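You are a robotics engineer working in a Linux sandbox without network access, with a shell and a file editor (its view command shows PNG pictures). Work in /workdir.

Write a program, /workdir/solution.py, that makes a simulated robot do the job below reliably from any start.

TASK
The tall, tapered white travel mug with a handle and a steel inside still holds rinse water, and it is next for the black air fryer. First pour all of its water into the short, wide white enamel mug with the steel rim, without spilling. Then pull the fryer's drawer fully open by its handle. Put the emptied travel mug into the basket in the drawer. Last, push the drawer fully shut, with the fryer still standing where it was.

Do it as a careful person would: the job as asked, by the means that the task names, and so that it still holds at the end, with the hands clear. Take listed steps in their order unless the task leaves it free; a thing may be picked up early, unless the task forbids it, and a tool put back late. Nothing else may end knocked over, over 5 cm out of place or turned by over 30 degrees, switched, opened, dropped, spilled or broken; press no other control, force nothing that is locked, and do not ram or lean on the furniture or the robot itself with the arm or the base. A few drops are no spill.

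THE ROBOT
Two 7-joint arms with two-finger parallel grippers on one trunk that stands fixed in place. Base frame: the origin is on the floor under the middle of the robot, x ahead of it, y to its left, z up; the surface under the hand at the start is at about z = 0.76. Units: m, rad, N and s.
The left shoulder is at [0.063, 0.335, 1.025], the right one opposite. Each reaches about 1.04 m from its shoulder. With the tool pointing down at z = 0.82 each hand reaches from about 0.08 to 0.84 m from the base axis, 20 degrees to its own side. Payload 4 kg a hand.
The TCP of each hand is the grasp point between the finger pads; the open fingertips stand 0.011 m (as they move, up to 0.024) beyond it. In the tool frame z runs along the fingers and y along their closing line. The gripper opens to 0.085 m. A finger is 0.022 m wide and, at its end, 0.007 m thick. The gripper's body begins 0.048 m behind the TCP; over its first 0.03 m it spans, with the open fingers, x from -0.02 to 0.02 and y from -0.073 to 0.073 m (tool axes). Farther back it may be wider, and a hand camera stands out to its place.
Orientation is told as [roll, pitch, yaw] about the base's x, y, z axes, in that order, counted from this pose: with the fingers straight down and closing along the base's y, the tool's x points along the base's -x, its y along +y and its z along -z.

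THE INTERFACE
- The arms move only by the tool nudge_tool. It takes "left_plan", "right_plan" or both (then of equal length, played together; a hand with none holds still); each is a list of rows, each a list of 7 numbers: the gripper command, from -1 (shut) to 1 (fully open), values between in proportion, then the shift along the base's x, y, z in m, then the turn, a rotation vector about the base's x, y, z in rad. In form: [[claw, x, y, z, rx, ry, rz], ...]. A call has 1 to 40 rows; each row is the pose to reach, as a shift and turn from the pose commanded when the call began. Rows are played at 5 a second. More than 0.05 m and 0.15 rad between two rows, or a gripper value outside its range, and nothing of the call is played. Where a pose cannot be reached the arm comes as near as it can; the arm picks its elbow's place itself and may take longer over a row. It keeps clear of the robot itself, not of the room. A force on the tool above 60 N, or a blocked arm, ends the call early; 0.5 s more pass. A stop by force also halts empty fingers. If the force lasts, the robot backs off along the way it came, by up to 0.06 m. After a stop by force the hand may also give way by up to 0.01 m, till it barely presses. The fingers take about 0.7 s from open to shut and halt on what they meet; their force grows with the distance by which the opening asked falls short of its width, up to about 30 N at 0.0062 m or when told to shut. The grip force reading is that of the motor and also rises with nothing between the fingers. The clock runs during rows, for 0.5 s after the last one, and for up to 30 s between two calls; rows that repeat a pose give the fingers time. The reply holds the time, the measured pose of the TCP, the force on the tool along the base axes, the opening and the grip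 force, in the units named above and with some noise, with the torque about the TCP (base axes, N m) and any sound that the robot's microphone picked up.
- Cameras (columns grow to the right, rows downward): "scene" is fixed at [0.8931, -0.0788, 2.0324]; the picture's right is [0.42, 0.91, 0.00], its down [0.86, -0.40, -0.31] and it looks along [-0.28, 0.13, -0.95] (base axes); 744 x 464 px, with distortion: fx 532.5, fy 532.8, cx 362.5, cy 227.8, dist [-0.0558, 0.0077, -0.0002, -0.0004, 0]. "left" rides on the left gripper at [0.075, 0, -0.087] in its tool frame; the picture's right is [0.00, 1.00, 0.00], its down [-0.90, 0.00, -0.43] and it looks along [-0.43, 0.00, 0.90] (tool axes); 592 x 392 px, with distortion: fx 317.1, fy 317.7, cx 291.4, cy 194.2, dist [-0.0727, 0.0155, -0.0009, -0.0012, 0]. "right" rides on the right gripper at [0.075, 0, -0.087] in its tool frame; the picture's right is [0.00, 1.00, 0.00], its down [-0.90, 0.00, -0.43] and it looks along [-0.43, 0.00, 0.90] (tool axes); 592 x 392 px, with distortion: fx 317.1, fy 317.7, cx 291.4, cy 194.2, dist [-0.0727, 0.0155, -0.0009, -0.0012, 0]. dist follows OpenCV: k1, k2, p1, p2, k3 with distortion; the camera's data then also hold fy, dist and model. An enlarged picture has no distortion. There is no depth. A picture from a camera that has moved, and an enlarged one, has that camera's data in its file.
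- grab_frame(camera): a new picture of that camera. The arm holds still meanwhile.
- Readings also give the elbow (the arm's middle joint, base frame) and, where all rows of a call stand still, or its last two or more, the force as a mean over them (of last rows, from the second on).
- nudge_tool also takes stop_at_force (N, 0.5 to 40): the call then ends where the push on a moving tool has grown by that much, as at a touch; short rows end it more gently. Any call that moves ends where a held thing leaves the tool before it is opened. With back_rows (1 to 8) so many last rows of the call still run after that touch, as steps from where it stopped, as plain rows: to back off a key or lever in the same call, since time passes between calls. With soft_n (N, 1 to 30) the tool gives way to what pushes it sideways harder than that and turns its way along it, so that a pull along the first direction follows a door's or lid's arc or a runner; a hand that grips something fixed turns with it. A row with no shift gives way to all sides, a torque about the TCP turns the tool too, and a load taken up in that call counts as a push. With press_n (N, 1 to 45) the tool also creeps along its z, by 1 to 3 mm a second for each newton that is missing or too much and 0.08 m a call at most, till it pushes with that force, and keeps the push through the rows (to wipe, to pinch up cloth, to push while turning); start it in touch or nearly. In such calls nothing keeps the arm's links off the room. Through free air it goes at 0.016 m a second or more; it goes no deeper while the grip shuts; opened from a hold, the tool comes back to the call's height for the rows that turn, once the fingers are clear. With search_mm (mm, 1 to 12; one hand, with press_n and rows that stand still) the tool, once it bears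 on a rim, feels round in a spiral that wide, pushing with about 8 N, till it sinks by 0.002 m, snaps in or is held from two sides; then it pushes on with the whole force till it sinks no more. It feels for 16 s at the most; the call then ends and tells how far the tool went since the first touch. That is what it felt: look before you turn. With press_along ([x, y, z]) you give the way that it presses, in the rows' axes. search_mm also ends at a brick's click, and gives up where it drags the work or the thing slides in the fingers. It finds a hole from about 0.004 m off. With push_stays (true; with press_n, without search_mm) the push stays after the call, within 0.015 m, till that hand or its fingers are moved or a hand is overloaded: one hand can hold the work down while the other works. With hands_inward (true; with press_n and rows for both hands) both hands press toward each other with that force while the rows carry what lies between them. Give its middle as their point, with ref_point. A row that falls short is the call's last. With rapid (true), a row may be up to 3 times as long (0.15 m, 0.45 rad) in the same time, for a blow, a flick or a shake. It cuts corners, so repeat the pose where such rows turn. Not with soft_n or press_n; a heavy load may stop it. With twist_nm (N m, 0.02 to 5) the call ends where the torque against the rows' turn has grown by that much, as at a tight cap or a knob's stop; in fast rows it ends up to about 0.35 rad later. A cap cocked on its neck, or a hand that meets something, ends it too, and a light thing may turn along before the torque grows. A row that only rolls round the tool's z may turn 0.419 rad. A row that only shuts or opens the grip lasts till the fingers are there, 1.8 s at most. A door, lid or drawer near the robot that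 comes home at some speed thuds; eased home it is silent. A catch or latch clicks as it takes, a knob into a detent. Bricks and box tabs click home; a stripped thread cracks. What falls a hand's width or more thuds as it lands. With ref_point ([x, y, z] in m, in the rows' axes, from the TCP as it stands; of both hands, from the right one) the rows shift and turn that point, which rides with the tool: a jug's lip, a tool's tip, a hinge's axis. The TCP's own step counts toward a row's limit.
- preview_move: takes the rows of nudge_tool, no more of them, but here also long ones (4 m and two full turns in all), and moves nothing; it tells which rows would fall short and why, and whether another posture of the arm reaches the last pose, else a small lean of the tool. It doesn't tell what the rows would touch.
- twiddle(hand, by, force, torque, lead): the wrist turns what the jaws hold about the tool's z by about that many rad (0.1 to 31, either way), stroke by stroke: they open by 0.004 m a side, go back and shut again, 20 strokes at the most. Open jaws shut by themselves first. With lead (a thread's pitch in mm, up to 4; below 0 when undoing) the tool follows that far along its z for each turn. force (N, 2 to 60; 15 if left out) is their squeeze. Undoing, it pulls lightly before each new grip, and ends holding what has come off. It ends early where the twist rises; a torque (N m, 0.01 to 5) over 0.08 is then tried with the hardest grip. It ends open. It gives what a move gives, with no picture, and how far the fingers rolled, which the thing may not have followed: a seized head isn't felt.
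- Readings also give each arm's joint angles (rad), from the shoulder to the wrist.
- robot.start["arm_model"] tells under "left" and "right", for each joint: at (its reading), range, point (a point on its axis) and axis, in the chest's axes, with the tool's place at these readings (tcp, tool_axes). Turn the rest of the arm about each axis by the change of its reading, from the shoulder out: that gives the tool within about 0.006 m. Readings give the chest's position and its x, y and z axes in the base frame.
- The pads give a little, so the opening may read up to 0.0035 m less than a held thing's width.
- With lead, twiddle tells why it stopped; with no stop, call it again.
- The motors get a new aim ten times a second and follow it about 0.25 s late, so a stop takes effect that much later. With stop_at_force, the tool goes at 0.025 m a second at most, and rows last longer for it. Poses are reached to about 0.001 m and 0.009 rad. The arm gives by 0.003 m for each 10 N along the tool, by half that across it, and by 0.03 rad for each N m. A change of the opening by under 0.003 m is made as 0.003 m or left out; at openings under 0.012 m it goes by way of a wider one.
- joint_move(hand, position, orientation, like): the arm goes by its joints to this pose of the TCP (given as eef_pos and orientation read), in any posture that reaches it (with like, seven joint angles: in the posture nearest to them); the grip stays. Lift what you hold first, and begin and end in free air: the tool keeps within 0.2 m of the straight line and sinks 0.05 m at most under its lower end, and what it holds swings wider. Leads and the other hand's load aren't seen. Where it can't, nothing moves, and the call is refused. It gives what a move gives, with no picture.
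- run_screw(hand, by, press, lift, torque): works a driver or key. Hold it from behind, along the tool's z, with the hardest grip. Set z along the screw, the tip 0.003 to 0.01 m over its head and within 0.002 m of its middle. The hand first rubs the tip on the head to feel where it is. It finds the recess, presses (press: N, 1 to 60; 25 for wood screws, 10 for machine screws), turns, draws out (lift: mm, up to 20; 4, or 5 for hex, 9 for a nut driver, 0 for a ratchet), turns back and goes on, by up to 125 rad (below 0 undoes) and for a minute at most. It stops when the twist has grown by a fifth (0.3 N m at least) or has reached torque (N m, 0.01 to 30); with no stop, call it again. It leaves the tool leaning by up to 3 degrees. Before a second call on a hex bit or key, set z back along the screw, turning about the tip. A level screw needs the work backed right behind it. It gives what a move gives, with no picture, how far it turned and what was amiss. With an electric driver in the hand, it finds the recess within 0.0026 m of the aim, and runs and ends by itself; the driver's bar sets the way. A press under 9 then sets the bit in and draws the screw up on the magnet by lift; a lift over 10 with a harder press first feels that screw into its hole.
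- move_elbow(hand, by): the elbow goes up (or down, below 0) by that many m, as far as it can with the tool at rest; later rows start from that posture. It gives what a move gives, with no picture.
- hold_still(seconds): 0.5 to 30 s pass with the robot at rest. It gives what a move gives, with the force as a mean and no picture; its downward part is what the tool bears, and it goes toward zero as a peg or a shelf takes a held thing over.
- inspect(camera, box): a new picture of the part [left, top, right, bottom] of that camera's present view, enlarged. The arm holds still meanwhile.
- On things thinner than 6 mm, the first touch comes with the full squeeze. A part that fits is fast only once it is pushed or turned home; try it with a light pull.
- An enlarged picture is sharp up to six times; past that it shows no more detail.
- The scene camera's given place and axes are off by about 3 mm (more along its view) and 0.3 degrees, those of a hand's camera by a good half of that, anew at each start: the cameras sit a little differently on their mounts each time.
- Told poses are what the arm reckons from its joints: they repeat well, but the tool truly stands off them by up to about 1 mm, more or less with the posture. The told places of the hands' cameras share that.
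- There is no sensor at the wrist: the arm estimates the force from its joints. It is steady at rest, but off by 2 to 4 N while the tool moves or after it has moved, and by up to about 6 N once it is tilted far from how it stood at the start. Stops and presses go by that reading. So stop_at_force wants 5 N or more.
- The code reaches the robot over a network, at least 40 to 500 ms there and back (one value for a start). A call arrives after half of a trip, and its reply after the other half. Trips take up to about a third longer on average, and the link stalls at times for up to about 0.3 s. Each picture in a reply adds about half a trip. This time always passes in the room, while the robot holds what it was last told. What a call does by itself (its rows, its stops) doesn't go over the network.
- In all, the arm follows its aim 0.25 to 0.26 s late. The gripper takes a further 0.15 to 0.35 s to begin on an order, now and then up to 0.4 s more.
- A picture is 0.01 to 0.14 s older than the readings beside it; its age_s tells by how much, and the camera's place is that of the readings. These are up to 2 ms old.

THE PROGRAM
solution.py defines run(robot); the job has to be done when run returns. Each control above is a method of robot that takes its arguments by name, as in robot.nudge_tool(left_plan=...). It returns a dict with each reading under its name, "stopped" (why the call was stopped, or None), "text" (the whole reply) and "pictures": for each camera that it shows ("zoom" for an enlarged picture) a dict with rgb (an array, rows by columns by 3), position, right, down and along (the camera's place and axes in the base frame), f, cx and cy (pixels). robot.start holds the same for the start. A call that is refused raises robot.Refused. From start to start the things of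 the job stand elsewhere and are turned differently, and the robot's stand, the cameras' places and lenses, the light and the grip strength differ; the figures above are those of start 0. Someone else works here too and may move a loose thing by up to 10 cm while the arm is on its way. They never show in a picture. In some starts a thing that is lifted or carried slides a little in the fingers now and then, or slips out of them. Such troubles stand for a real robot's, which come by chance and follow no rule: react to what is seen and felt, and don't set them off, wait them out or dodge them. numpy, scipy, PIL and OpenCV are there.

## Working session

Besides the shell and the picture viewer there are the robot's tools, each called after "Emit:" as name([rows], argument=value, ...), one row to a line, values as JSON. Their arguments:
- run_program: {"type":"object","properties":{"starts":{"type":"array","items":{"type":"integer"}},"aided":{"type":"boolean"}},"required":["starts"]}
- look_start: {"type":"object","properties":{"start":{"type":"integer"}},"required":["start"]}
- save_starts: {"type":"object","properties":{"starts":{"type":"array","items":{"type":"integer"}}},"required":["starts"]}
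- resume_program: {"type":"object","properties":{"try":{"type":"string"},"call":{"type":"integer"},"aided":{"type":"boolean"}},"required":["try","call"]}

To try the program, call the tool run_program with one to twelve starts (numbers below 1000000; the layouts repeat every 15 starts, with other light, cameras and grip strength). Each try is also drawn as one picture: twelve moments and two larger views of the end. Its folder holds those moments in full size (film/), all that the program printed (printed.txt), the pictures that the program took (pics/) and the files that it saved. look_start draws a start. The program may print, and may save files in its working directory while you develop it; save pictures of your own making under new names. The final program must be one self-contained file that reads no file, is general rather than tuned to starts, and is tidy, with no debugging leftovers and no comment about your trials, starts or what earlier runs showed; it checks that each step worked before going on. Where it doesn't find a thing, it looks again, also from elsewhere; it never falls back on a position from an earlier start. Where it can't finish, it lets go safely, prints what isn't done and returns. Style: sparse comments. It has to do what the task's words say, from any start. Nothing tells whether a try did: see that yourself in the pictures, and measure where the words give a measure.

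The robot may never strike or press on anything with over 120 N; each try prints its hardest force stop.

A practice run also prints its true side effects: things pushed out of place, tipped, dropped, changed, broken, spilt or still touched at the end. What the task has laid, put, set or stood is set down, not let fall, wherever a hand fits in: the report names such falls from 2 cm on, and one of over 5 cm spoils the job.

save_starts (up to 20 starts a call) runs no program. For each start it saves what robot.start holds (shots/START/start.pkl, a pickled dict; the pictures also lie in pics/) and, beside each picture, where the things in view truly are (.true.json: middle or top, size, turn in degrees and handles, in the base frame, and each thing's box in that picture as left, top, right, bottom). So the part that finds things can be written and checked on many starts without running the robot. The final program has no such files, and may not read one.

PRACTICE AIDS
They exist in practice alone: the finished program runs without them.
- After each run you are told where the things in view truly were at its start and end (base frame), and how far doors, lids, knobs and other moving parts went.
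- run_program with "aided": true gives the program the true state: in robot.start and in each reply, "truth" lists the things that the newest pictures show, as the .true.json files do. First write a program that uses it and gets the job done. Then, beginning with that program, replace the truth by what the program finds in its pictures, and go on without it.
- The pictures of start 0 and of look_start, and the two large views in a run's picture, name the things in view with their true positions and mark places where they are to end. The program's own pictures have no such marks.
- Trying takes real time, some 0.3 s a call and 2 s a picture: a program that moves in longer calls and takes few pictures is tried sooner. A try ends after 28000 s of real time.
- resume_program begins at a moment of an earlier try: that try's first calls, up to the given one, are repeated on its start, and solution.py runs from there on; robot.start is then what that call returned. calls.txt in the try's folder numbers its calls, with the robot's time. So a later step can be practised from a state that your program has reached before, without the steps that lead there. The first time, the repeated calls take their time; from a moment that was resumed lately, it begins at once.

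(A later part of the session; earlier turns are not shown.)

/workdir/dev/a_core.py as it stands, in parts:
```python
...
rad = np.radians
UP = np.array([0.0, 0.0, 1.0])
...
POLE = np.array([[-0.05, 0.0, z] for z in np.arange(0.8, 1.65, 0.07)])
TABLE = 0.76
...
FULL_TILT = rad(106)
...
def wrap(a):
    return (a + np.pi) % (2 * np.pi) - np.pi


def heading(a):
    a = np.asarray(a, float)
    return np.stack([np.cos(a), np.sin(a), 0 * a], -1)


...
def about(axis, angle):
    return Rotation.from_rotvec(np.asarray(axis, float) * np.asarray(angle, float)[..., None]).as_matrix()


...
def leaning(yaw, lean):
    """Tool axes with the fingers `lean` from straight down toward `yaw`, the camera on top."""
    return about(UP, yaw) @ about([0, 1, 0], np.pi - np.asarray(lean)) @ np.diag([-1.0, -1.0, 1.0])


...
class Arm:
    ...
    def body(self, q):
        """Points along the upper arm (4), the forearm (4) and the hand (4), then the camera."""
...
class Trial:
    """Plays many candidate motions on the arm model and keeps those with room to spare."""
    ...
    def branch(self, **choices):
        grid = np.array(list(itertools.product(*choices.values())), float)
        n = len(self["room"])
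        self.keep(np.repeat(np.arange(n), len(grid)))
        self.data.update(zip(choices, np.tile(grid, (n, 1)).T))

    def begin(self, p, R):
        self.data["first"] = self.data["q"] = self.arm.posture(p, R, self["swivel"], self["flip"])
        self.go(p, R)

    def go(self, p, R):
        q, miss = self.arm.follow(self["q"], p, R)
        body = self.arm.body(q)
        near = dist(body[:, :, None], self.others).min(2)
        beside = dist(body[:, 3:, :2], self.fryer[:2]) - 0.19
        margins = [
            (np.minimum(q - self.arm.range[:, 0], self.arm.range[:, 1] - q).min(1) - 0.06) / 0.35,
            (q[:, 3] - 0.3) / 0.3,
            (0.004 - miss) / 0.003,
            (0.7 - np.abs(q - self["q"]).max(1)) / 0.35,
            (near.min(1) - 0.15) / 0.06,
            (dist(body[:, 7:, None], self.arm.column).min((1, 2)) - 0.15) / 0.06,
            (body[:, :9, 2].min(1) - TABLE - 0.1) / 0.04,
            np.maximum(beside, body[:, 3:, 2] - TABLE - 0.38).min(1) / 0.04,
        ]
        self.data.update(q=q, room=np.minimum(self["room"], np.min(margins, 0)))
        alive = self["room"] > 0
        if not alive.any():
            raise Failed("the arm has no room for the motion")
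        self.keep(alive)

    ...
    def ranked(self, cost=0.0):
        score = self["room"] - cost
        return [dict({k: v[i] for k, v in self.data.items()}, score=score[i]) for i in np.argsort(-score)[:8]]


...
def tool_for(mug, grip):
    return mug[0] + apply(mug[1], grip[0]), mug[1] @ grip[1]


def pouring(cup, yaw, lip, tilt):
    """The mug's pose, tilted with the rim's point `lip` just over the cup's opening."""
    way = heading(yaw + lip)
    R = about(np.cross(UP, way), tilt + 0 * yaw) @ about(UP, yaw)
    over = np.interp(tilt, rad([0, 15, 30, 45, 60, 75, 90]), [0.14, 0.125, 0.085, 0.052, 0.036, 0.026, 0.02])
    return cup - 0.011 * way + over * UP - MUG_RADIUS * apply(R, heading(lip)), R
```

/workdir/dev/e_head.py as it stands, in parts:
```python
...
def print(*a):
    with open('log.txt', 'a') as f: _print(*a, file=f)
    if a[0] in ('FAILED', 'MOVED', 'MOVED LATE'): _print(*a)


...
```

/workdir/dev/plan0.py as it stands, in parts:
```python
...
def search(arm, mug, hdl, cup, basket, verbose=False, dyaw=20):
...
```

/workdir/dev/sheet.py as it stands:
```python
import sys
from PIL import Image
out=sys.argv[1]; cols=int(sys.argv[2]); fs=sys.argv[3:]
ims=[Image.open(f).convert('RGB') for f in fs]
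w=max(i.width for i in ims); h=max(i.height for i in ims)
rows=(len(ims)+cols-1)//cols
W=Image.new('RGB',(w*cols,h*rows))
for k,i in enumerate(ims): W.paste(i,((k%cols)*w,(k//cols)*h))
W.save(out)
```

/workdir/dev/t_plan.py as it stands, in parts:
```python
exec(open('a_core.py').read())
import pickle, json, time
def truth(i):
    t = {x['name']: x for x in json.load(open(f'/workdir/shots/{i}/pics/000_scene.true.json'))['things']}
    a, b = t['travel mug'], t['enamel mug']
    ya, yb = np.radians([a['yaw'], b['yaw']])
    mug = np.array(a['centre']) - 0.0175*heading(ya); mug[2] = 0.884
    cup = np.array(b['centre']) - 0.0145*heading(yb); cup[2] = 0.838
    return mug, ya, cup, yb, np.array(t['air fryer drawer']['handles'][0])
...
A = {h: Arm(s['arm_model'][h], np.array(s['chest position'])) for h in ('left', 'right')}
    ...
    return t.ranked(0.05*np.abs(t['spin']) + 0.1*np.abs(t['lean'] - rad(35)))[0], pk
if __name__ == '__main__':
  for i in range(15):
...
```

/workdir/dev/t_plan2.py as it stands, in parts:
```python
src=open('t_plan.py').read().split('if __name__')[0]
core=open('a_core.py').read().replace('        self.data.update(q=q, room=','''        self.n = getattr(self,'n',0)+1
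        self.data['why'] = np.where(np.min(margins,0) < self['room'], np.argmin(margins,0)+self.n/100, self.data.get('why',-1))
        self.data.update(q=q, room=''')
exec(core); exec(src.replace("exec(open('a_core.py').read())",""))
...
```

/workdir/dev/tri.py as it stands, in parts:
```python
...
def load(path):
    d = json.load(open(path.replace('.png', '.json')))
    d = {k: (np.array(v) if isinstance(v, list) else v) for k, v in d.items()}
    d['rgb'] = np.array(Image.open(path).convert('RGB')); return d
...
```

```bash
cd /workdir; for s in 3 5 8 10 12; do echo == $s; grep -E '^IN|left the' runs/015_start$s/log.txt | cut -c4-100 | awk '{printf "%s | ", $0; if (NR%2==0) print ""}' | sed 's/  */ /g'; done
```

```text
== 3
shut 27.2 [35. -0. 32.] -92.0 1 w 0.0128 28.2 z 0.847 | lift 29.4 [35. 0. 32.] -92.0 1 w 0.0128 28.1 z 0.867 | 
lift 31.6 [35. -1. 32.] -92.0 1 w 0.0128 28.4 z 0.887 | lift 33.7 [36. -0. 32.] -92.0 1 w 0.0128 27.5 z 0.906 | 
lift 37.0 [35. -0. 32.] -92.0 1 w 0.0128 28.0 z 0.967 | carry 40.1 [35. -1. 32.] -92.0 1 w 0.0128 28.3 z 0.967 | 
carry 43.3 [36. -0. 32.] -92.0 1 w 0.0128 28.4 z 0.967 | carry 46.7 [35. -1. 32.] -92.0 1 w 0.0128 27.9 z 0.967 | 
carry 49.7 [36. -1. 31.] -92.0 1 w 0.0128 28.5 z 0.966 | tilt 25 53.0 [36. -1. 31.] -92.0 24 w 0.0128 27.8 z 0.995 | 
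tilt 50 56.4 [35. -1. 30.] -92.0 49 w 0.0128 28.2 z 1.024 | tilt 0 61.1 [36. 0. 32.] -92.0 1 w 0.0128 27.9 z 0.967 | 
down 69.0 [35. 0. 32.] -92.0 0 w 0.0404 0.1 z 0.847 | shut 78.3 [35. 0. 32.] -92.0 1 w 0.0128 28.0 z 0.847 | 
lift 80.5 [35. 0. 32.] -92.0 1 w 0.0128 28.3 z 0.867 | lift 82.6 [36. -0. 31.] -92.0 1 w 0.0128 27.9 z 0.887 | 
lift 84.9 [35. -0. 32.] -92.0 1 w 0.0128 28.1 z 0.907 | lift 87.9 [36. -1. 32.] -92.0 1 w 0.0128 28.1 z 0.967 | 
carry 91.2 [36. -0. 32.] -92.0 1 w 0.0128 28.2 z 0.967 | carry 94.3 [36. -1. 32.] -92.0 1 w 0.0128 27.8 z 0.966 | 
carry 97.5 [36. -1. 32.] -92.0 1 w 0.0128 27.7 z 0.968 | carry 100.5 [36. -0. 32.] -92.0 1 w 0.0128 28.4 z 0.967 | 
tilt 25 104.0 [35. -0. 32.] -92.0 24 w 0.0128 28.0 z 0.994 | tilt 50 107.3 [35. -0. 31.] -92.0 49 w 0.0128 28.0 z 1.025 | 
tilt 0 112.1 [35. -1. 32.] -92.0 1 w 0.0128 28.1 z 0.967 | down 120.0 [36. -1. 32.] -92.0 0 w 0.0404 0.0 z 0.847 | 
== 5
shut 20.9 [34. 0. 32.] -86.0 0 w 0.0128 14.8 z 0.847 | lift 22.0 [34. -0. 32.] -85.0 0 w 0.0128 14.9 z 0.867 | 
lift 23.2 [35. 0. 32.] -85.0 0 w 0.0128 15.3 z 0.887 | lift 24.3 [34. 0. 32.] -86.0 0 w 0.0128 14.9 z 0.908 | 
lift 26.1 [34. 1. 32.] -85.0 0 w 0.0128 15.0 z 0.967 | carry 28.2 [34. 1. 32.] -86.0 0 w 0.0128 15.6 z 0.967 | 
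carry 30.2 [34. 0. 32.] -85.0 1 w 0.0128 15.5 z 0.967 | carry 32.3 [34. -0. 32.] -85.0 0 w 0.0128 15.1 z 0.967 | 
carry 34.4 [34. 0. 31.] -85.0 0 w 0.0128 14.9 z 0.966 | tilt 25 36.8 [34. -0. 31.] -85.0 25 w 0.0128 15.4 z 0.995 | 
tilt 50 39.1 [34. 1. 31.] -86.0 51 w 0.0128 15.3 z 1.025 | tilt 0 42.7 [34. 0. 33.] -85.0 1 w 0.0128 15.6 z 0.966 | 
down 48.4 [35. 1. 32.] -85.0 0 w 0.0404 0.1 z 0.847 | shut 54.7 [34. -0. 32.] -85.0 0 w 0.0128 14.9 z 0.847 | 
lift 55.7 [35. -0. 32.] -85.0 1 w 0.0128 15.1 z 0.867 | lift 56.8 [35. 0. 32.] -85.0 1 w 0.0128 15.5 z 0.887 | 
lift 57.8 [34. 0. 32.] -85.0 1 w 0.0128 15.4 z 0.908 | lift 59.7 [34. 0. 31.] -85.0 0 w 0.0128 15.2 z 0.966 | 
carry 61.7 [34. 0. 32.] -85.0 0 w 0.0128 15.2 z 0.968 | carry 63.8 [34. -1. 32.] -85.0 1 w 0.0128 15.5 z 0.966 | 
carry 65.8 [34. -0. 32.] -85.0 1 w 0.0128 14.9 z 0.968 | carry 67.9 [34. 0. 32.] -85.0 1 w 0.0128 15.1 z 0.966 | 
tilt 25 70.2 [34. 0. 32.] -85.0 25 w 0.0128 14.9 z 0.995 | tilt 50 72.5 [34. -0. 32.] -85.0 51 w 0.0128 14.4 z 1.023 | 
tilt 0 76.1 [34. 1. 32.] -85.0 1 w 0.0128 14.9 z 0.968 | down 82.0 [34. -0. 32.] -85.0 0 w 0.0404 0.0 z 0.848 | 
== 8
shut 14.3 [34. -1. 31.] 28.0 0 w 0.0129 28.8 z 0.847 | lift 15.8 [34. -1. 32.] 28.0 0 w 0.0129 29.5 z 0.868 | 
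lift 17.2 [34. -0. 32.] 28.0 0 w 0.0129 28.8 z 0.887 | lift 18.6 [34. -1. 31.] 28.0 0 w 0.0129 29.6 z 0.907 | 
lift 21.1 [34. 0. 31.] 28.0 0 w 0.0129 28.9 z 0.967 | carry 23.4 [34. -0. 31.] 28.0 0 w 0.0129 28.7 z 0.967 | 
carry 25.7 [34. -0. 32.] 28.0 0 w 0.0129 29.1 z 0.967 | carry 28.1 [34. -0. 32.] 28.0 0 w 0.0129 29.1 z 0.967 | 
carry 30.4 [34. -1. 31.] 28.0 0 w 0.0129 29.1 z 0.967 | tilt 25 32.9 [34. -1. 31.] 28.0 25 w 0.0129 29.3 z 0.995 | 
tilt 50 35.4 [33. -1. 30.] 28.0 50 w 0.0129 28.6 z 1.024 | tilt 0 39.3 [34. -1. 31.] 28.0 0 w 0.0129 29.2 z 0.967 | 
down 45.9 [34. -1. 31.] 28.0 0 w 0.0405 0.1 z 0.847 | shut 53.0 [33. -1. 32.] 28.0 0 w 0.0129 29.8 z 0.848 | 
lift 54.4 [33. -1. 32.] 28.0 1 w 0.0129 29.7 z 0.867 | lift 55.9 [33. 0. 32.] 28.0 0 w 0.0129 29.8 z 0.888 | 
lift 57.2 [34. -0. 32.] 28.0 0 w 0.0129 29.7 z 0.907 | lift 59.5 [33. 0. 32.] 28.0 0 w 0.0129 29.9 z 0.967 | 
carry 61.8 [34. -0. 32.] 28.0 0 w 0.0129 29.4 z 0.967 | carry 64.4 [34. -1. 31.] 28.0 0 w 0.0129 29.4 z 0.967 | 
carry 66.7 [34. -1. 32.] 28.0 0 w 0.0129 29.8 z 0.966 | carry 69.0 [33. -0. 32.] 28.0 0 w 0.0129 29.4 z 0.968 | 
tilt 25 71.6 [34. -1. 33.] 28.0 25 w 0.0129 29.7 z 0.995 | tilt 50 74.1 [33. 0. 32.] 28.0 50 w 0.0129 29.4 z 1.023 | 
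tilt 0 78.0 [33. -1. 32.] 28.0 1 w 0.0129 29.9 z 0.967 | down 84.4 [34. -0. 32.] 28.0 0 w 0.0405 0.0 z 0.848 | 
== 10
shut 19.5 [35. 0. 31.] -63.0 0 w 0.0127 14.7 z 0.847 | lift 20.8 [34. -1. 32.] -63.0 1 w 0.0127 15.3 z 0.868 | 
lift 21.9 [34. 0. 31.] -63.0 1 w 0.0127 15.2 z 0.887 | lift 23.0 [34. 0. 31.] -63.0 0 w 0.0127 15.5 z 0.907 | 
lift 25.0 [35. 0. 31.] -63.0 1 w 0.0127 15.1 z 0.966 | carry 27.1 [35. -0. 31.] -63.0 1 w 0.0127 15.1 z 0.967 | 
carry 29.2 [34. -1. 31.] -63.0 1 w 0.0127 15.5 z 0.966 | carry 31.3 [34. 0. 31.] -63.0 0 w 0.0127 15.5 z 0.968 | 
carry 33.4 [34. -0. 32.] -63.0 1 w 0.0127 15.0 z 0.967 | tilt 25 35.8 [34. -0. 31.] -63.0 26 w 0.0127 15.2 z 0.995 | 
tilt 50 38.1 [34. 0. 32.] -63.0 51 w 0.0127 15.4 z 1.023 | tilt 0 41.8 [34. 1. 31.] -63.0 1 w 0.0127 15.7 z 0.968 | 
down 47.7 [35. -0. 32.] -63.0 0 w 0.0403 0.1 z 0.847 | shut 54.1 [35. 0. 30.] -63.0 0 w 0.0127 14.8 z 0.846 | 
lift 55.4 [34. -1. 30.] -63.0 0 w 0.0127 14.7 z 0.868 | lift 56.5 [34. -0. 31.] -63.0 0 w 0.0127 15.3 z 0.887 | 
lift 57.6 [35. -0. 31.] -63.0 1 w 0.0127 15.3 z 0.907 | lift 59.5 [34. 0. 31.] -63.0 0 w 0.0127 15.1 z 0.966 | 
carry 61.5 [34. -0. 31.] -63.0 0 w 0.0127 15.7 z 0.968 | carry 63.6 [33. -0. 30.] -63.0 0 w 0.0127 14.9 z 0.966 | 
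carry 65.7 [34. -1. 30.] -63.0 0 w 0.0127 15.5 z 0.967 | carry 67.8 [34. 0. 31.] -63.0 0 w 0.0127 14.8 z 0.967 | 
tilt 25 70.0 [34. 0. 30.] -63.0 24 w 0.0127 15.2 z 0.995 | tilt 50 72.3 [34. 0. 31.] -63.0 50 w 0.0127 15.0 z 1.024 | 
tilt 0 76.0 [34. 0. 31.] -63.0 0 w 0.0127 14.7 z 0.967 | down 82.3 [34. -1. 31.] -63.0 0 w 0.0408 0.1 z 0.846 | 
== 12
shut 22.8 [34. 1. 31.] 110.0 0 w 0.0128 21.4 z 0.846 | lift 24.3 [34. 1. 31.] 110.0 1 w 0.0128 21.0 z 0.868 | 
lift 25.6 [35. 0. 31.] 110.0 1 w 0.0128 21.3 z 0.886 | lift 27.1 [34. 0. 31.] 110.0 0 w 0.0128 20.7 z 0.907 | 
lift 29.2 [35. 0. 31.] 110.0 0 w 0.0128 21.0 z 0.967 | carry 31.5 [34. 0. 31.] 110.0 0 w 0.0128 21.1 z 0.966 | 
carry 33.8 [34. 0. 31.] 110.0 0 w 0.0128 21.2 z 0.968 | carry 36.1 [35. 0. 31.] 110.0 0 w 0.0128 21.5 z 0.966 | 
carry 38.4 [34. 0. 31.] 110.0 0 w 0.0128 20.8 z 0.968 | tilt 25 41.0 [35. 0. 31.] 110.0 25 w 0.0128 21.1 z 0.994 | 
tilt 50 43.5 [34. 0. 30.] 110.0 50 w 0.0128 21.4 z 1.024 | tilt 0 47.4 [35. 0. 30.] 110.0 0 w 0.0128 21.2 z 0.967 | 
down 53.8 [35. 1. 31.] 109.0 0 w 0.0403 0.0 z 0.846 | shut 60.9 [35. 0. 32.] 109.0 0 w 0.0128 21.6 z 0.848 | 
lift 62.2 [35. -0. 32.] 109.0 0 w 0.0128 21.1 z 0.867 | lift 63.5 [35. -1. 33.] 109.0 0 w 0.0128 20.8 z 0.887 | 
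lift 64.8 [35. 0. 33.] 109.0 0 w 0.0128 20.6 z 0.907 | lift 67.1 [35. 0. 33.] 109.0 0 w 0.0128 20.8 z 0.967 | 
carry 69.4 [35. -1. 31.] 109.0 0 w 0.0128 21.9 z 0.966 | carry 71.8 [35. 0. 32.] 109.0 0 w 0.0128 21.0 z 0.968 | 
carry 74.1 [35. 1. 32.] 109.0 0 w 0.0128 21.1 z 0.966 | carry 76.4 [34. 1. 32.] 109.0 0 w 0.0128 21.5 z 0.969 | 
tilt 25 78.9 [35. 0. 32.] 109.0 25 w 0.0128 21.1 z 0.994 | tilt 50 81.5 [35. -0. 32.] 109.0 50 w 0.0128 20.5 z 1.023 | 
tilt 0 85.4 [35. 0. 32.] 109.0 0 w 0.0128 20.9 z 0.967 | down 91.6 [34. -0. 32.] 110.0 0 w 0.0403 0.0 z 0.848 | 
```

```bash
cd /workdir/dev; cat t_plan.py | head -30; cat > t_plan3.py <<'E'
import sys, time
src=open('t_plan.py').read().split('if __name__')[0]
core=open('a_core.py').read().replace('        self.data.update(q=q, room=','''        self.n = getattr(self,'n',0)+1
        self.data['why'] = np.where(np.min(margins,0) < self['room'], np.argmin(margins,0)+self.n/100, self.data.get('why',-1))
        self.data.update(q=q, room=''').replace("(body[:, :9, 2].min(1) - TABLE - 0.1) / 0.04","(body[:, :9, 2].min(1) - TABLE - 0.14) / 0.04")
exec(core); exec(src.replace("exec(open('a_core.py').read())",""))
GRIP = (np.array([-0.057, 0, -0.037]), leaning(0., rad(10)))
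print(A['left'].range, A['left'].hand, A['left'].upper, A['left'].fore)
def plan(h, mug, hdl, cup, fryer):
    o = 'left' if h == 'right' else 'right'
    others = np.vstack([POLE, A[o].column, A[o].shoulder + np.outer([0.1, 0.2, 0.3, 0.4], [0.2, 0.5*np.sign(A[o].shoulder[1]), 0.84])])
    t = Trial(A[h], others, fryer, swivel=rad([-60, -40, -20, 0, 20, 40, 60]), flip=[0, 1])
    yaw = hdl + np.pi
    def tool(p, R): return tool_for((p, R), GRIP)
    M = about(UP, yaw)
    t.begin(*tool(mug + 0.12*UP, M))
    for z in (0.06, 0, 0.05, 0.1): t.go(*tool(mug + z*UP, M))
    t.branch(spin=rad(np.arange(-240, 241, 20)))
    for u in np.linspace(0, 1, 21)[1:]:
        p1 = cup + 0.14*UP - 0.053*heading(yaw + t['spin'])
        t.go(*tool((mug + 0.1*UP)*(1-u) + p1*u, about(UP, yaw + u*t['spin'])))
    t.branch(lip=rad(LIPS), drift=rad(DR))
    for a in np.linspace(0, FULL_TILT, 13):
        t.go(*tool(*pouring(cup, yaw + t['spin'] + t['drift']*a/FULL_TILT, t['lip'], a)))
    return t.ranked(0.05*np.abs(t['spin']) +0.1*np.abs(t['drift']) + 0.1*np.abs(t['lip']))[0]
if __name__ == '__main__':
  for i in range(15):
    mug, ya, cup, yb, hd = truth(i); fryer = hd + [0.08, 0.182, 0]
    print(i, mug[:2].round(2), cup[:2].round(2), round(np.degrees(ya)), end=' ')
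    for LIPS, DR in (([0], [0]), ([-60, -30, 0, 30, 60], [-40, 0, 40])):
      for h in ('left', 'right'):
        try:
            b = plan(h, mug, ya, cup, fryer)
            print('|', h[0], [round(float(np.degrees(b[k]))) for k in ('swivel', 'spin', 'lip', 'drift')], round(float(np.degrees(wrap(ya+np.pi+b['spin'])))), round(b['room'], 2), round(b['why'],2), end=' ')
        except Failed as e: print('| -', end=' ')
    print()
E
python3 t_plan3.py
```

```text
exec(open('a_core.py').read())
import pickle, json, time
def truth(i):
    t = {x['name']: x for x in json.load(open(f'/workdir/shots/{i}/pics/000_scene.true.json'))['things']}
    a, b = t['travel mug'], t['enamel mug']
    ya, yb = np.radians([a['yaw'], b['yaw']])
    mug = np.array(a['centre']) - 0.0175*heading(ya); mug[2] = 0.884
    cup = np.array(b['centre']) - 0.0145*heading(yb); cup[2] = 0.838
    return mug, ya, cup, yb, np.array(t['air fryer drawer']['handles'][0])
s = pickle.load(open('../shots/0/start.pkl', 'rb'))
A = {h: Arm(s['arm_model'][h], np.array(s['chest position'])) for h in ('left', 'right')}
np.set_printoptions(precision=2, suppress=True)
def aim(eye, target):
    d = unit(target - eye); R = leaning(bearing(d) + np.pi, CAMERA_LEAN - np.arccos(-d[2]))
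    return eye - R @ CAMERA_IN_TOOL, R
def park(h, cup, fryer):
    sg = 1 if h == 'left' else -1
    t = Trial(A[h], POLE, fryer, swivel=rad([-40, -20, 0, 20, 40]), flip=[0, 1])
    t.begin(*aim(np.array([0.36, sg*0.62, 1.27]), cup))
    return t.ranked(0.1*np.abs(t['swivel']))[0]
def plan(h, mug, hdl, cup, fryer, leans):
    o = 'left' if h == 'right' else 'right'
    pk = {'room': 0}
    others = np.vstack([POLE, A[o].column, A[o].shoulder + np.outer([0.1, 0.2, 0.3, 0.4], [0.2, 0.5*np.sign(A[o].shoulder[1]), 0.84])])
    t = Trial(A[h], others, fryer, lean=rad(leans), swivel=rad([-50, -25, 0, 25, 50]), flip=[0, 1])
    yaw = hdl + np.pi
    def tool(p, R): return tool_for((p, R), grip_on_mug(t['lean']))
    M = about(UP, yaw)
    t.begin(*tool(mug + 0.15*UP, M))
    for z in (0.1, 0.05, 0, 0.05, 0.1): t.go(*tool(mug + z*UP, M))
[[-3.05  3.05]
 [-2.2   2.2 ]
 [-3.05  3.05]
 [ 0.03  2.53]
 [-3.05  3.05]
 [-2.04  2.04]
 [-3.05  3.05]] 0.3095000716752354 0.42072977495289643 0.3143142833861574
0 [0.39 0.17] [ 0.36 -0.29] 158 | - | r [-40, -40, 0, 0] -62 0.77 6.38 | l [40, 0, 30, 40] -22 0.27 0.03 | r [-40, -40, 0, 0] -62 0.77 6.38 
1 [0.33 0.08] [ 0.4  -0.09] -139 | l [0, 0, 0, 0] 41 0.77 6.38 | r [-20, -80, 0, 0] -39 0.77 6.38 | l [0, 0, 0, 0] 41 0.77 6.38 | r [-20, -80, 0, 0] -39 0.77 6.38 
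2 [0.28 0.14] [ 0.31 -0.15] 53 | l [20, 180, 0, 0] 53 0.67 4.26 | r [-20, -120, 0, 0] 113 0.23 0.38 | l [60, 120, 0, 40] -7 0.71 0.03 | r [-20, -80, -30, 0] 153 0.41 0.38 
3 [0.47 0.2 ] [ 0.25 -0.14] -92 | l [20, -80, 0, 0] 8 0.62 4.26 | r [-60, -140, 0, 0] -52 0.47 0.32 | l [20, -80, 0, 0] 8 0.62 4.26 | r [-60, -140, 0, 40] -52 0.66 0.31 
4 [ 0.34 -0.  ] [ 0.38 -0.15] 84 | l [20, 140, 0, 0] 44 0.77 6.38 | r [0, 20, 0, 0] -76 0.77 6.38 | l [20, 140, 0, 0] 44 0.77 6.38 | r [0, 20, 0, 0] -76 0.77 6.38 
5 [0.32 0.02] [ 0.42 -0.35] -85 | - | r [0, 0, 0, 0] 95 0.78 6.38 | - | r [0, 0, 0, 0] 95 0.78 6.38 
6 [0.48 0.1 ] [ 0.28 -0.29] 129 | - | r [-40, 0, 0, 0] -51 0.41 0.29 | l [40, -100, -30, -40] -151 0.23 4.38 | r [-40, 0, 0, 0] -51 0.41 0.29 
7 [ 0.34 -0.08] [ 0.3  -0.35] -63 | - | r [0, -40, 0, 0] 77 0.41 0.31 | - | r [0, -40, 0, 0] 77 0.41 0.31 
8 [0.41 0.12] [ 0.28 -0.25] 28 | - | r [0, -120, 0, 0] 88 0.37 0.38 | l [20, 100, 30, 40] -52 0.39 4.32 | r [0, -60, -30, 0] 148 0.42 6.38 
9 [0.58 0.09] [ 0.34 -0.17] 150 | l [20, 60, 0, 0] 30 0.77 6.38 | r [-20, -20, 0, 0] -50 0.77 6.38 | l [20, 60, 0, 0] 30 0.77 6.38 | r [-20, -20, 0, 0] -50 0.77 6.38 
10 [0.51 0.18] [ 0.29 -0.14] -63 | l [0, -100, 0, 0] 17 0.77 4.26 | r [-60, -160, 0, 0] -43 0.77 6.38 | l [0, -100, 0, 0] 17 0.77 4.26 | r [-60, -160, 0, 0] -43 0.77 6.38 
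11 [0.29 0.21] [ 0.31 -0.06] 53 | l [0, 160, 0, 0] 33 0.52 0.12 | - | l [60, 120, 0, 40] -7 0.61 0.14 | - 
12 [ 0.41 -0.04] [ 0.42 -0.23] 110 | - | r [-20, 0, 0, 0] -70 0.77 6.38 | l [20, 80, 0, 40] 10 0.77 6.38 | r [-20, 0, 0, 0] -70 0.77 6.38 
13 [ 0.43 -0.08] [ 0.27 -0.37] 126 | - | r [20, -20, 0, 0] -74 0.21 0.3 | - | r [20, -40, 30, 0] -94 0.41 0.26 
14 [ 0.34 -0.11] [ 0.45 -0.25] -176 | - | r [-60, -60, 0, 0] -56 0.4 0.03 | l [60, 0, 30, 0] 4 0.42 1.38 | r [-60, -60, 0, 0] -56 0.4 0.03 
```

```bash
cd /workdir; python3 - <<'E'
import pickle, numpy as np
from PIL import Image
rows=[]
for i in (3,6,9,13):
    s=pickle.load(open(f'shots/{i}/start.pkl','rb'))
    P=s['pictures']
    sc=np.array(Image.fromarray(P['scene']['rgb']).resize((628,392)))
    rows.append(np.hstack([sc,P['left']['rgb'],P['right']['rgb']]))
    print(i, s['left_eef_pos'], s['right_eef_pos'], P['scene']['position'])
Image.fromarray(np.vstack(rows)).save('/tmp/a.png')
E
```

```text
3 [0.3311, 0.1781, 1.2215] [0.3622, -0.099, 1.2209] [0.3698 0.2751 2.0529]
6 [0.3249, 0.1893, 1.2212] [0.35, -0.1377, 1.2212] [ 0.6075 -0.2242  2.0894]
9 [0.3501, 0.1374, 1.2203] [0.3417, -0.1584, 1.248] [ 0.5229 -0.0534  2.0374]
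13 [0.3544, 0.1269, 1.2212] [0.3285, -0.183, 1.2428] [ 0.6571 -0.0037  2.0792]
```

View /tmp/a.png

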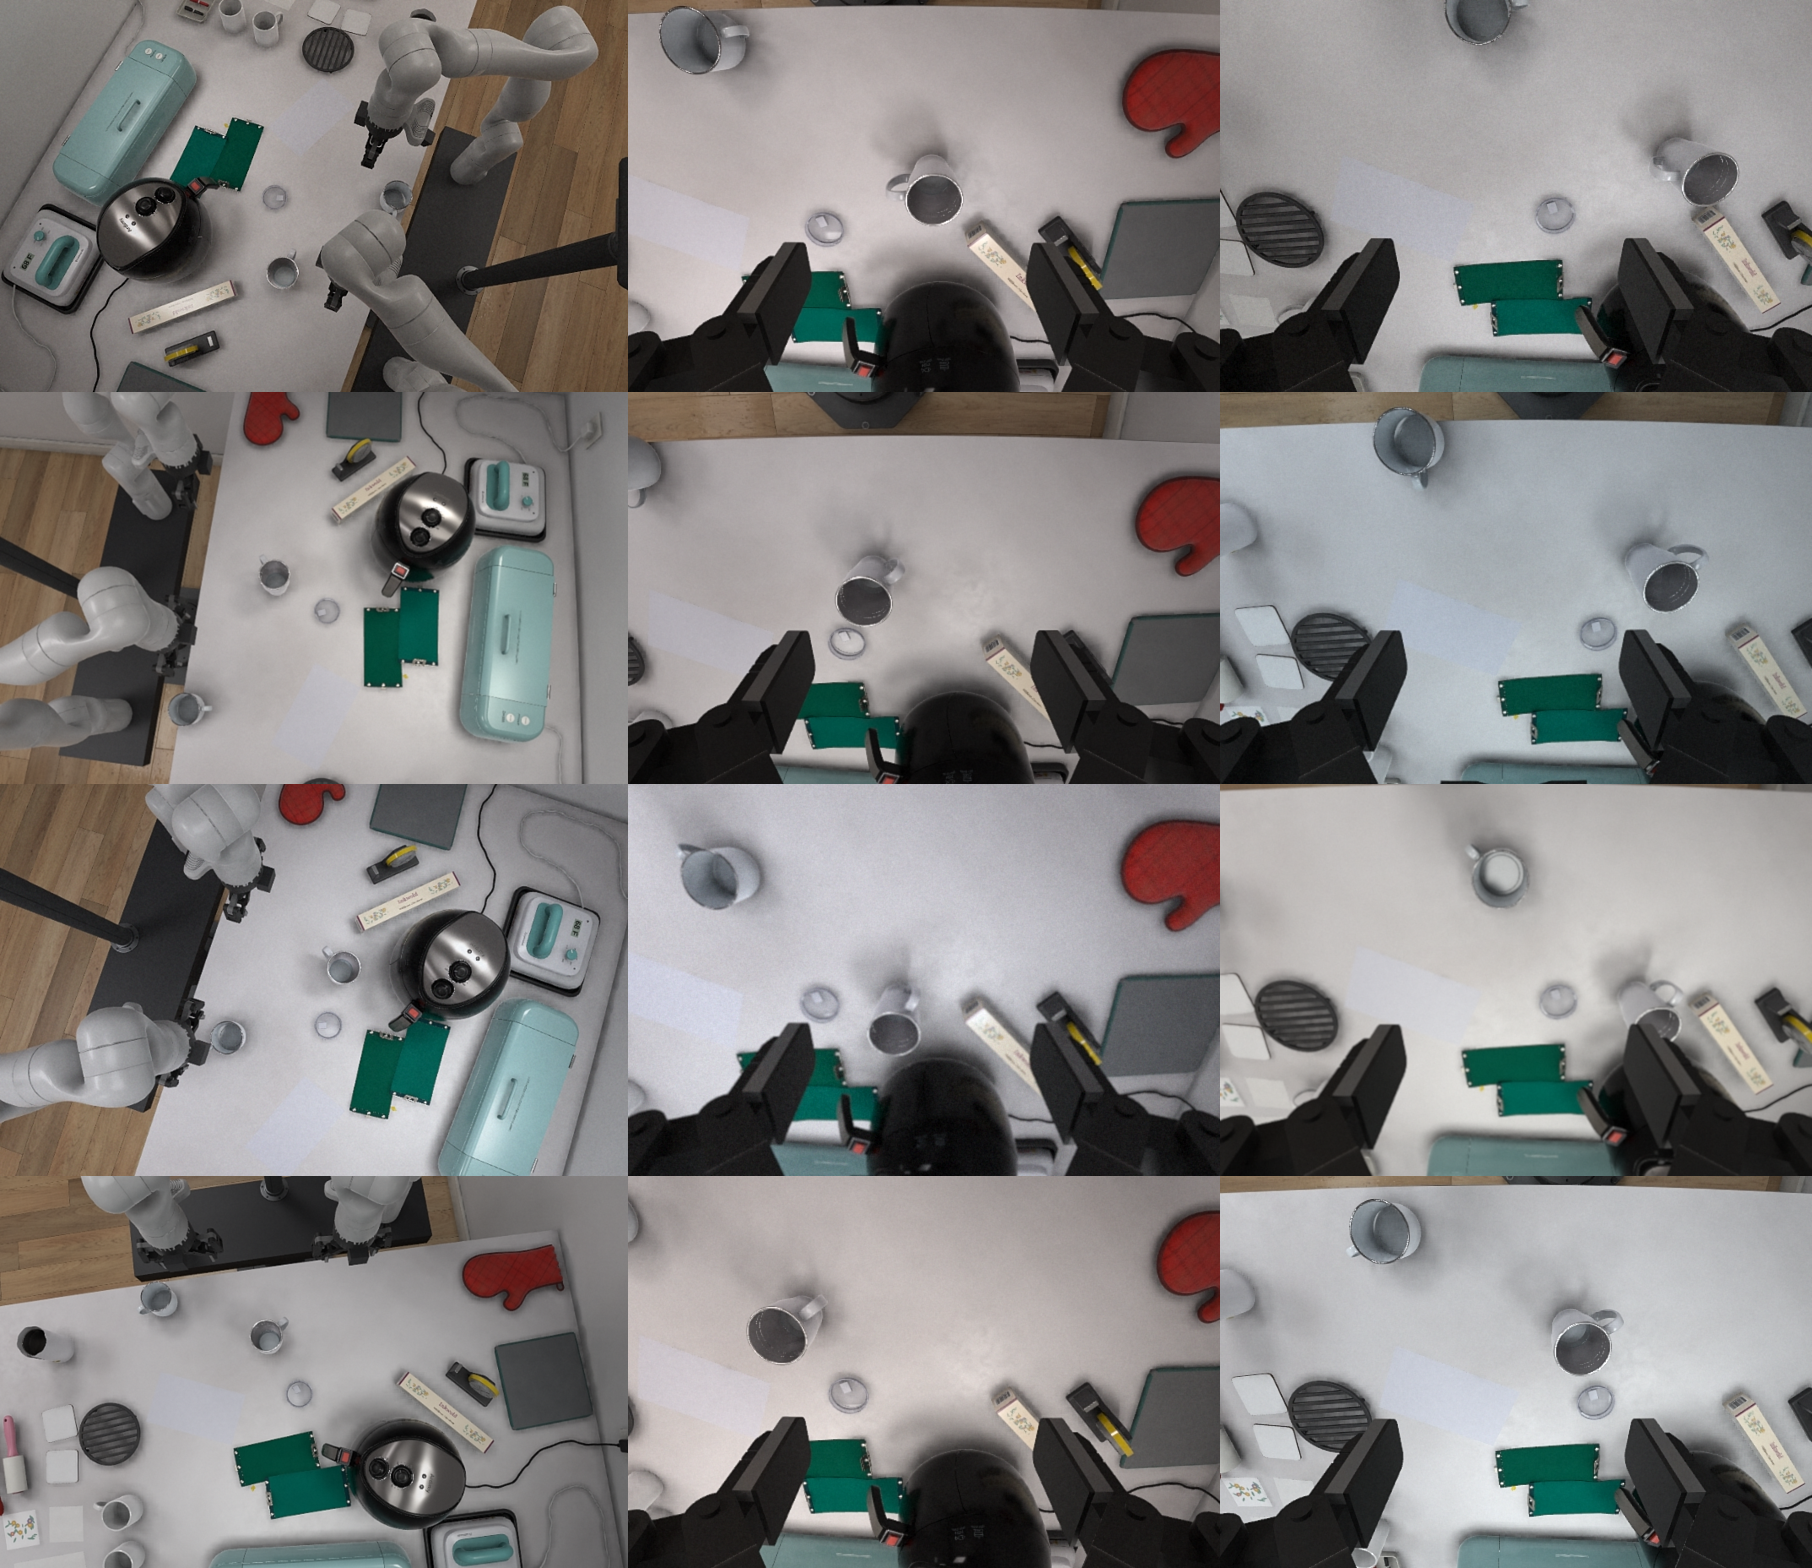

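```bash
cd /workdir; python3 dev/sheet.py /tmp/a.png 3 runs/012_start2/pics/016_zoom.png runs/012_start4/pics/016_zoom.png runs/012_start9/pics/016_zoom.png runs/012_start2/pics/011_zoom.png runs/012_start4/pics/011_zoom.png runs/012_start9/pics/052_zoom.png runs/012_start2/pics/066_zoom.png runs/012_start4/pics/066_zoom.png runs/012_start9/pics/066_zoom.png
```

```text
Traceback (most recent call last):
  File "/workdir/dev/sheet.py", line 4, in <module>
    ims=[Image.open(f).convert('RGB') for f in fs]
         ~~~~~~~~~~^^^
FileNotFoundError: [Errno 2] No such file or directory: 'runs/012_start9/pics/052_zoom.png'
```

View /tmp/a.png

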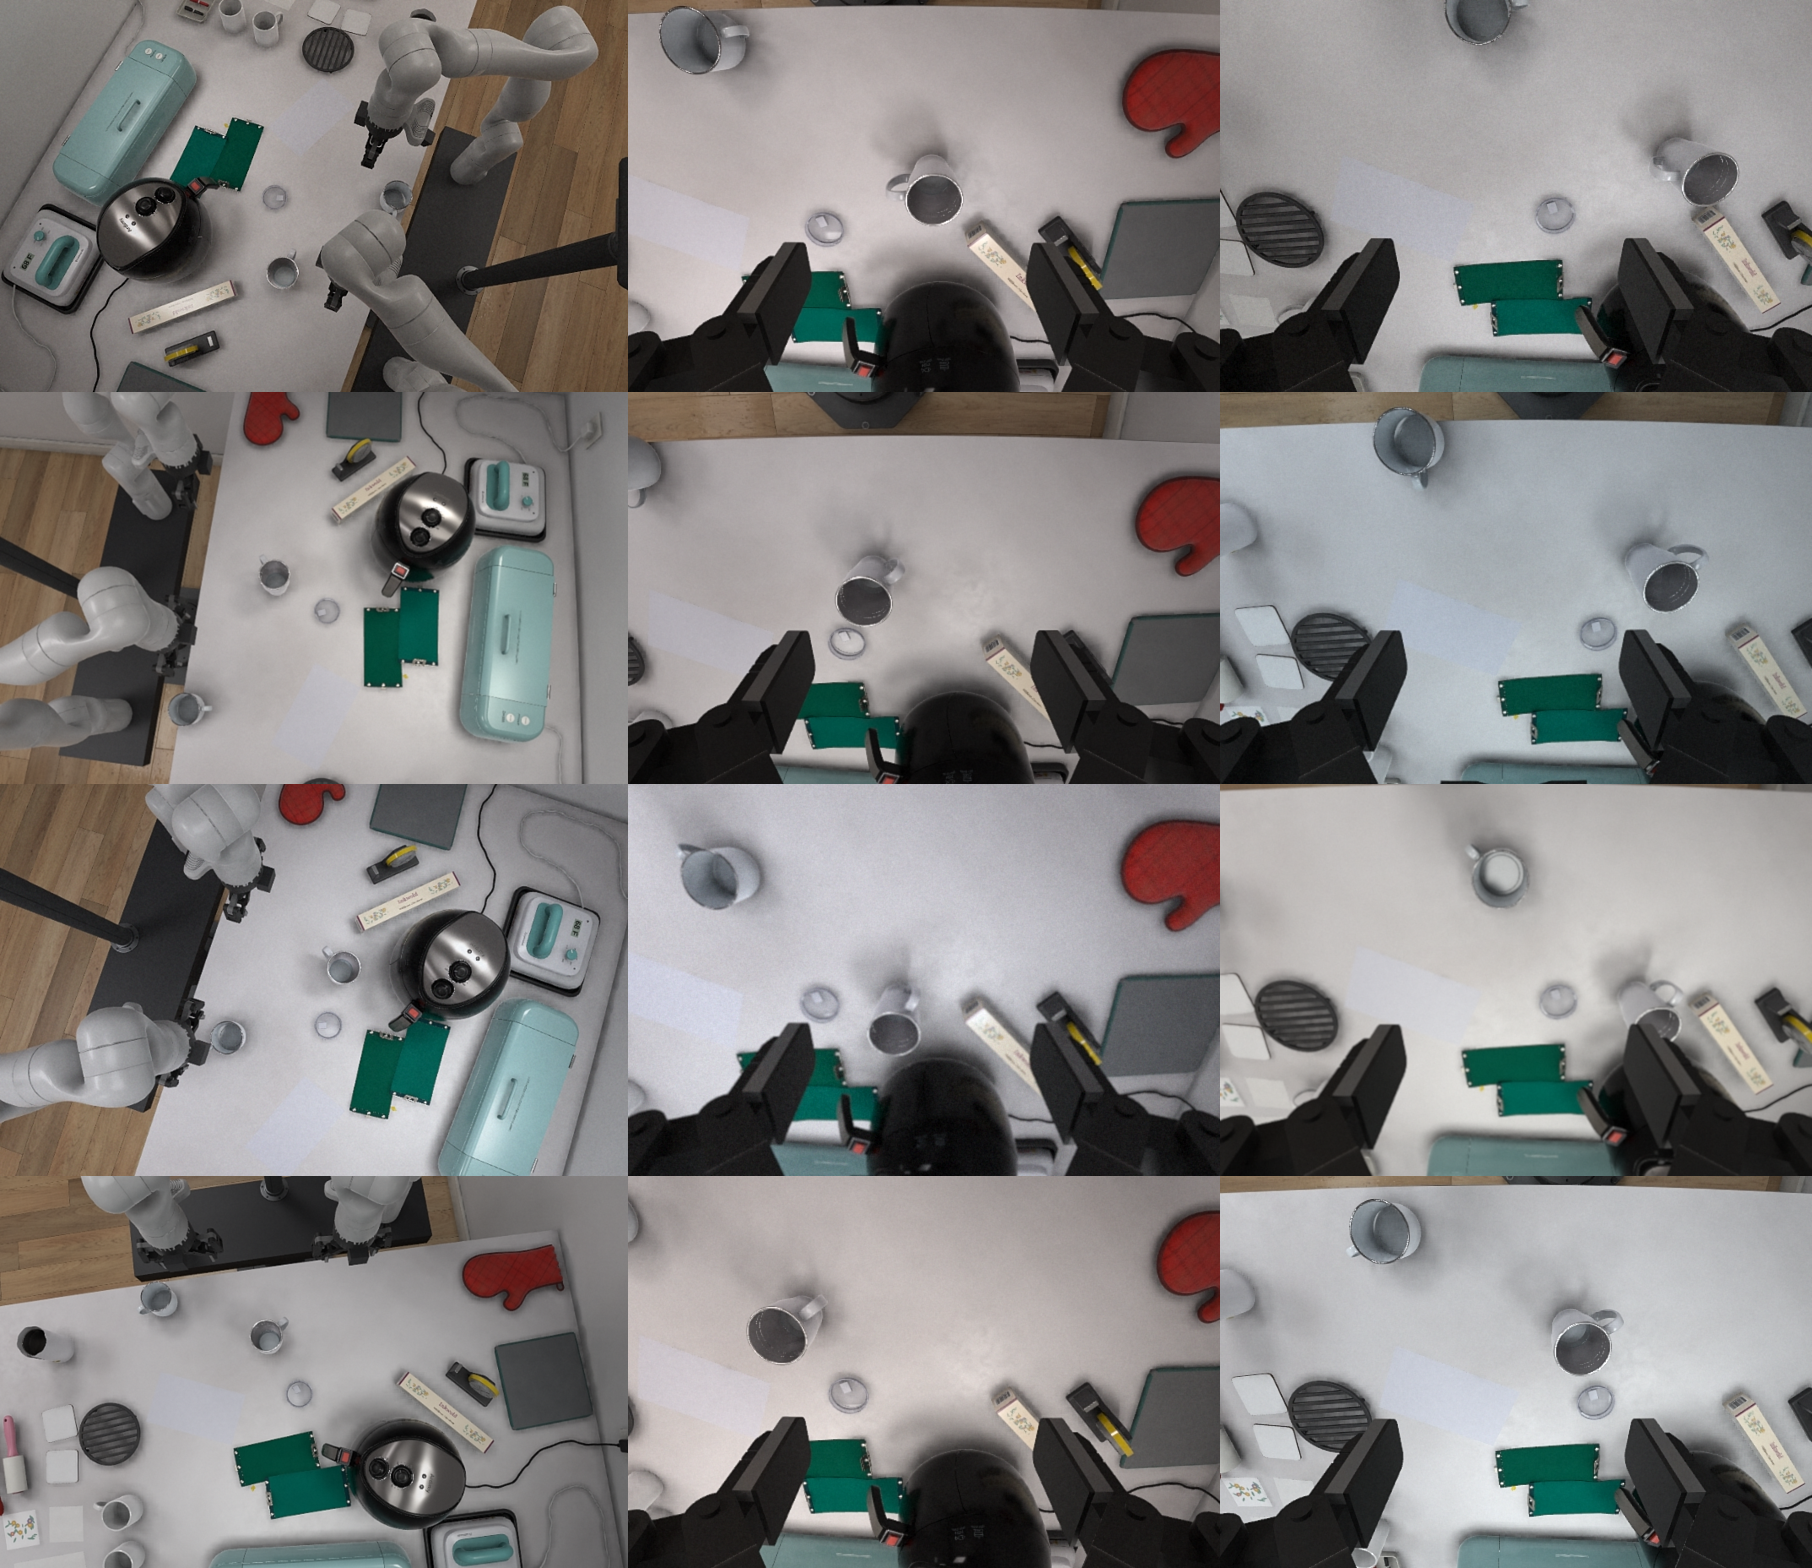

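```bash
cd /workdir; z(){ ls runs/012_start$1/pics/*zoom.png | sed -n "$2p"; }; python3 dev/sheet.py /tmp/b.png 3 $(z 2 5) $(z 4 5) $(z 9 5) $(z 2 4) $(z 4 4) $(z 9 10) $(z 2 10) $(z 4 11) $(z 9 12); python3 -c "
from PIL import Image; i=Image.open('/tmp/b.png'); print(i.size); i.resize((i.width*3//4,i.height*3//4)).save('/tmp/b.png')"
```

```text
(1776, 1179)
```

View /tmp/b.png

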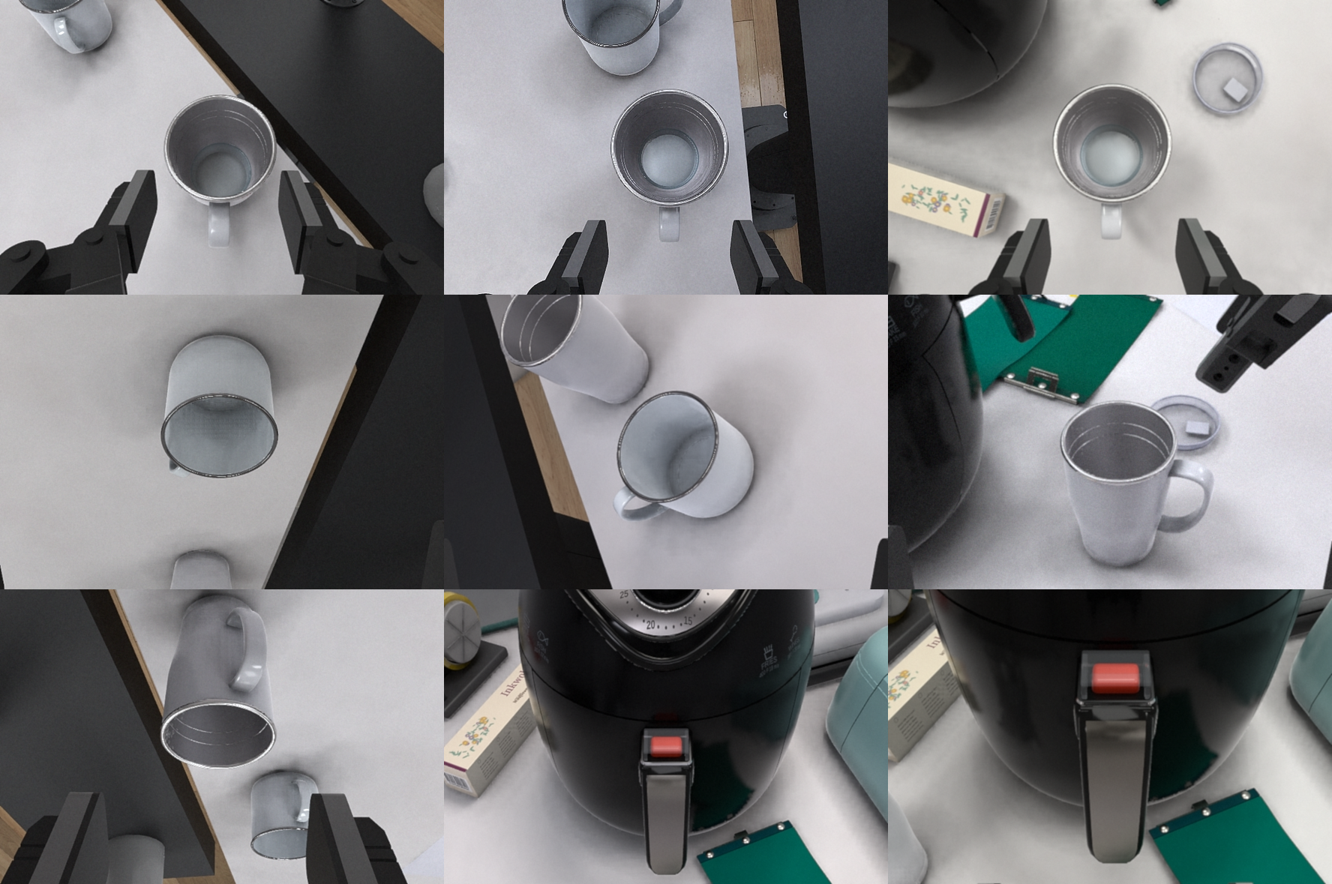

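```bash
cd /workdir; python3 - <<'E'
import re, numpy as np, glob
out=np.array([np.cos(np.radians(-113.4)),np.sin(np.radians(-113.4)),0])
for f in sorted(glob.glob('runs/01[12]*/log.txt')):
    rows=[]
    for l in open(f):
        m=re.search(r'right (\[.*?\]) F (\[.*?\]) w 0.035',l)
        if m: rows.append((np.array(eval(m[1])),np.array(eval(m[2])),'c' if 'click' in l else ('t' if 'thud' in l else '')))
    if rows: print(f[5:17], ' '.join('%.1f:%.0f%s'%(1000*(p-rows[0][0])@out,(F-rows[0][1])@out,c) for p,F,c in rows))
E
python3 dev/sheet.py /tmp/b.png 3 runs/012_start{2,4,9}/pics/007_zoom.png;  python3 -c "
from PIL import Image; i=Image.open('/tmp/b.png'); print(i.size); i.resize((i.width*2//3,i.height*2//3)).save('/tmp/b.png')"
```

```text
011_start0/l 0.0:0 0.4:-5 1.7:-9 9.0:-2 10.2:-2 11.8:-3 20.1:-1 227.4:-4 235.4:-1 8.2:4 4.7:1 0.9:-4 0.1:-4c -0.0:-2 -0.4:1
012_start1/l 0.0:0 0.2:-3 1.2:-10 10.1:-4 10.2:0 10.4:-4 19.9:-5 229.0:-4 235.3:-4 8.6:1 2.4:-6 1.0:-8c 0.6:-5 0.4:-4 0.0:0
012_start10/ 0.0:0 0.2:-4 0.9:-8 9.7:-2 10.2:-2 11.8:-2 19.4:-2 228.7:-3 235.6:-1 7.9:4 2.8:-2 0.9:-2c 0.9:-2 0.5:1 0.5:7
012_start11/ 0.0:0 0.2:-3 1.2:-10 9.7:-4 10.0:-2 10.8:-5 19.8:-4 226.9:-5 235.2:-3 8.0:0 5.7:0 0.2:-3c 0.2:-3 -0.1:-0 -0.3:3
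012_start2/l 0.0:0 0.1:-4 1.0:-10 9.8:-3 10.1:-3 11.4:-3 19.4:-2 227.8:-5 235.3:-3 8.2:1 3.5:-3 1.2:-5 -0.3:-6c -0.5:-4 -0.6:-1
012_start4/l 0.0:0 0.4:-4 1.0:-10 9.5:-2 9.8:1 11.5:-2 19.9:-2 228.7:-3 235.3:-1 8.5:3 1.8:-4 2.0:-4 0.7:-4c 0.5:-2 0.4:5
012_start5/l 0.0:0 0.1:-2 1.1:-8 9.6:-5 9.9:-2 11.3:-3 20.1:-4 227.6:-3 235.8:0
012_start7/l 0.0:0 0.2:-2 1.3:-9 9.2:-1 9.7:-1 12.1:-3 19.7:-2 229.1:-3 235.1:-2
012_start9/l 0.0:0 0.0:-3 1.4:-10 9.8:-3 9.9:-0 11.4:-3 19.1:-3 228.0:-4 235.3:-2 8.0:1 2.5:-5 1.1:-6c 0.9:-4 0.6:-2 0.3:2
(2232, 462)
```

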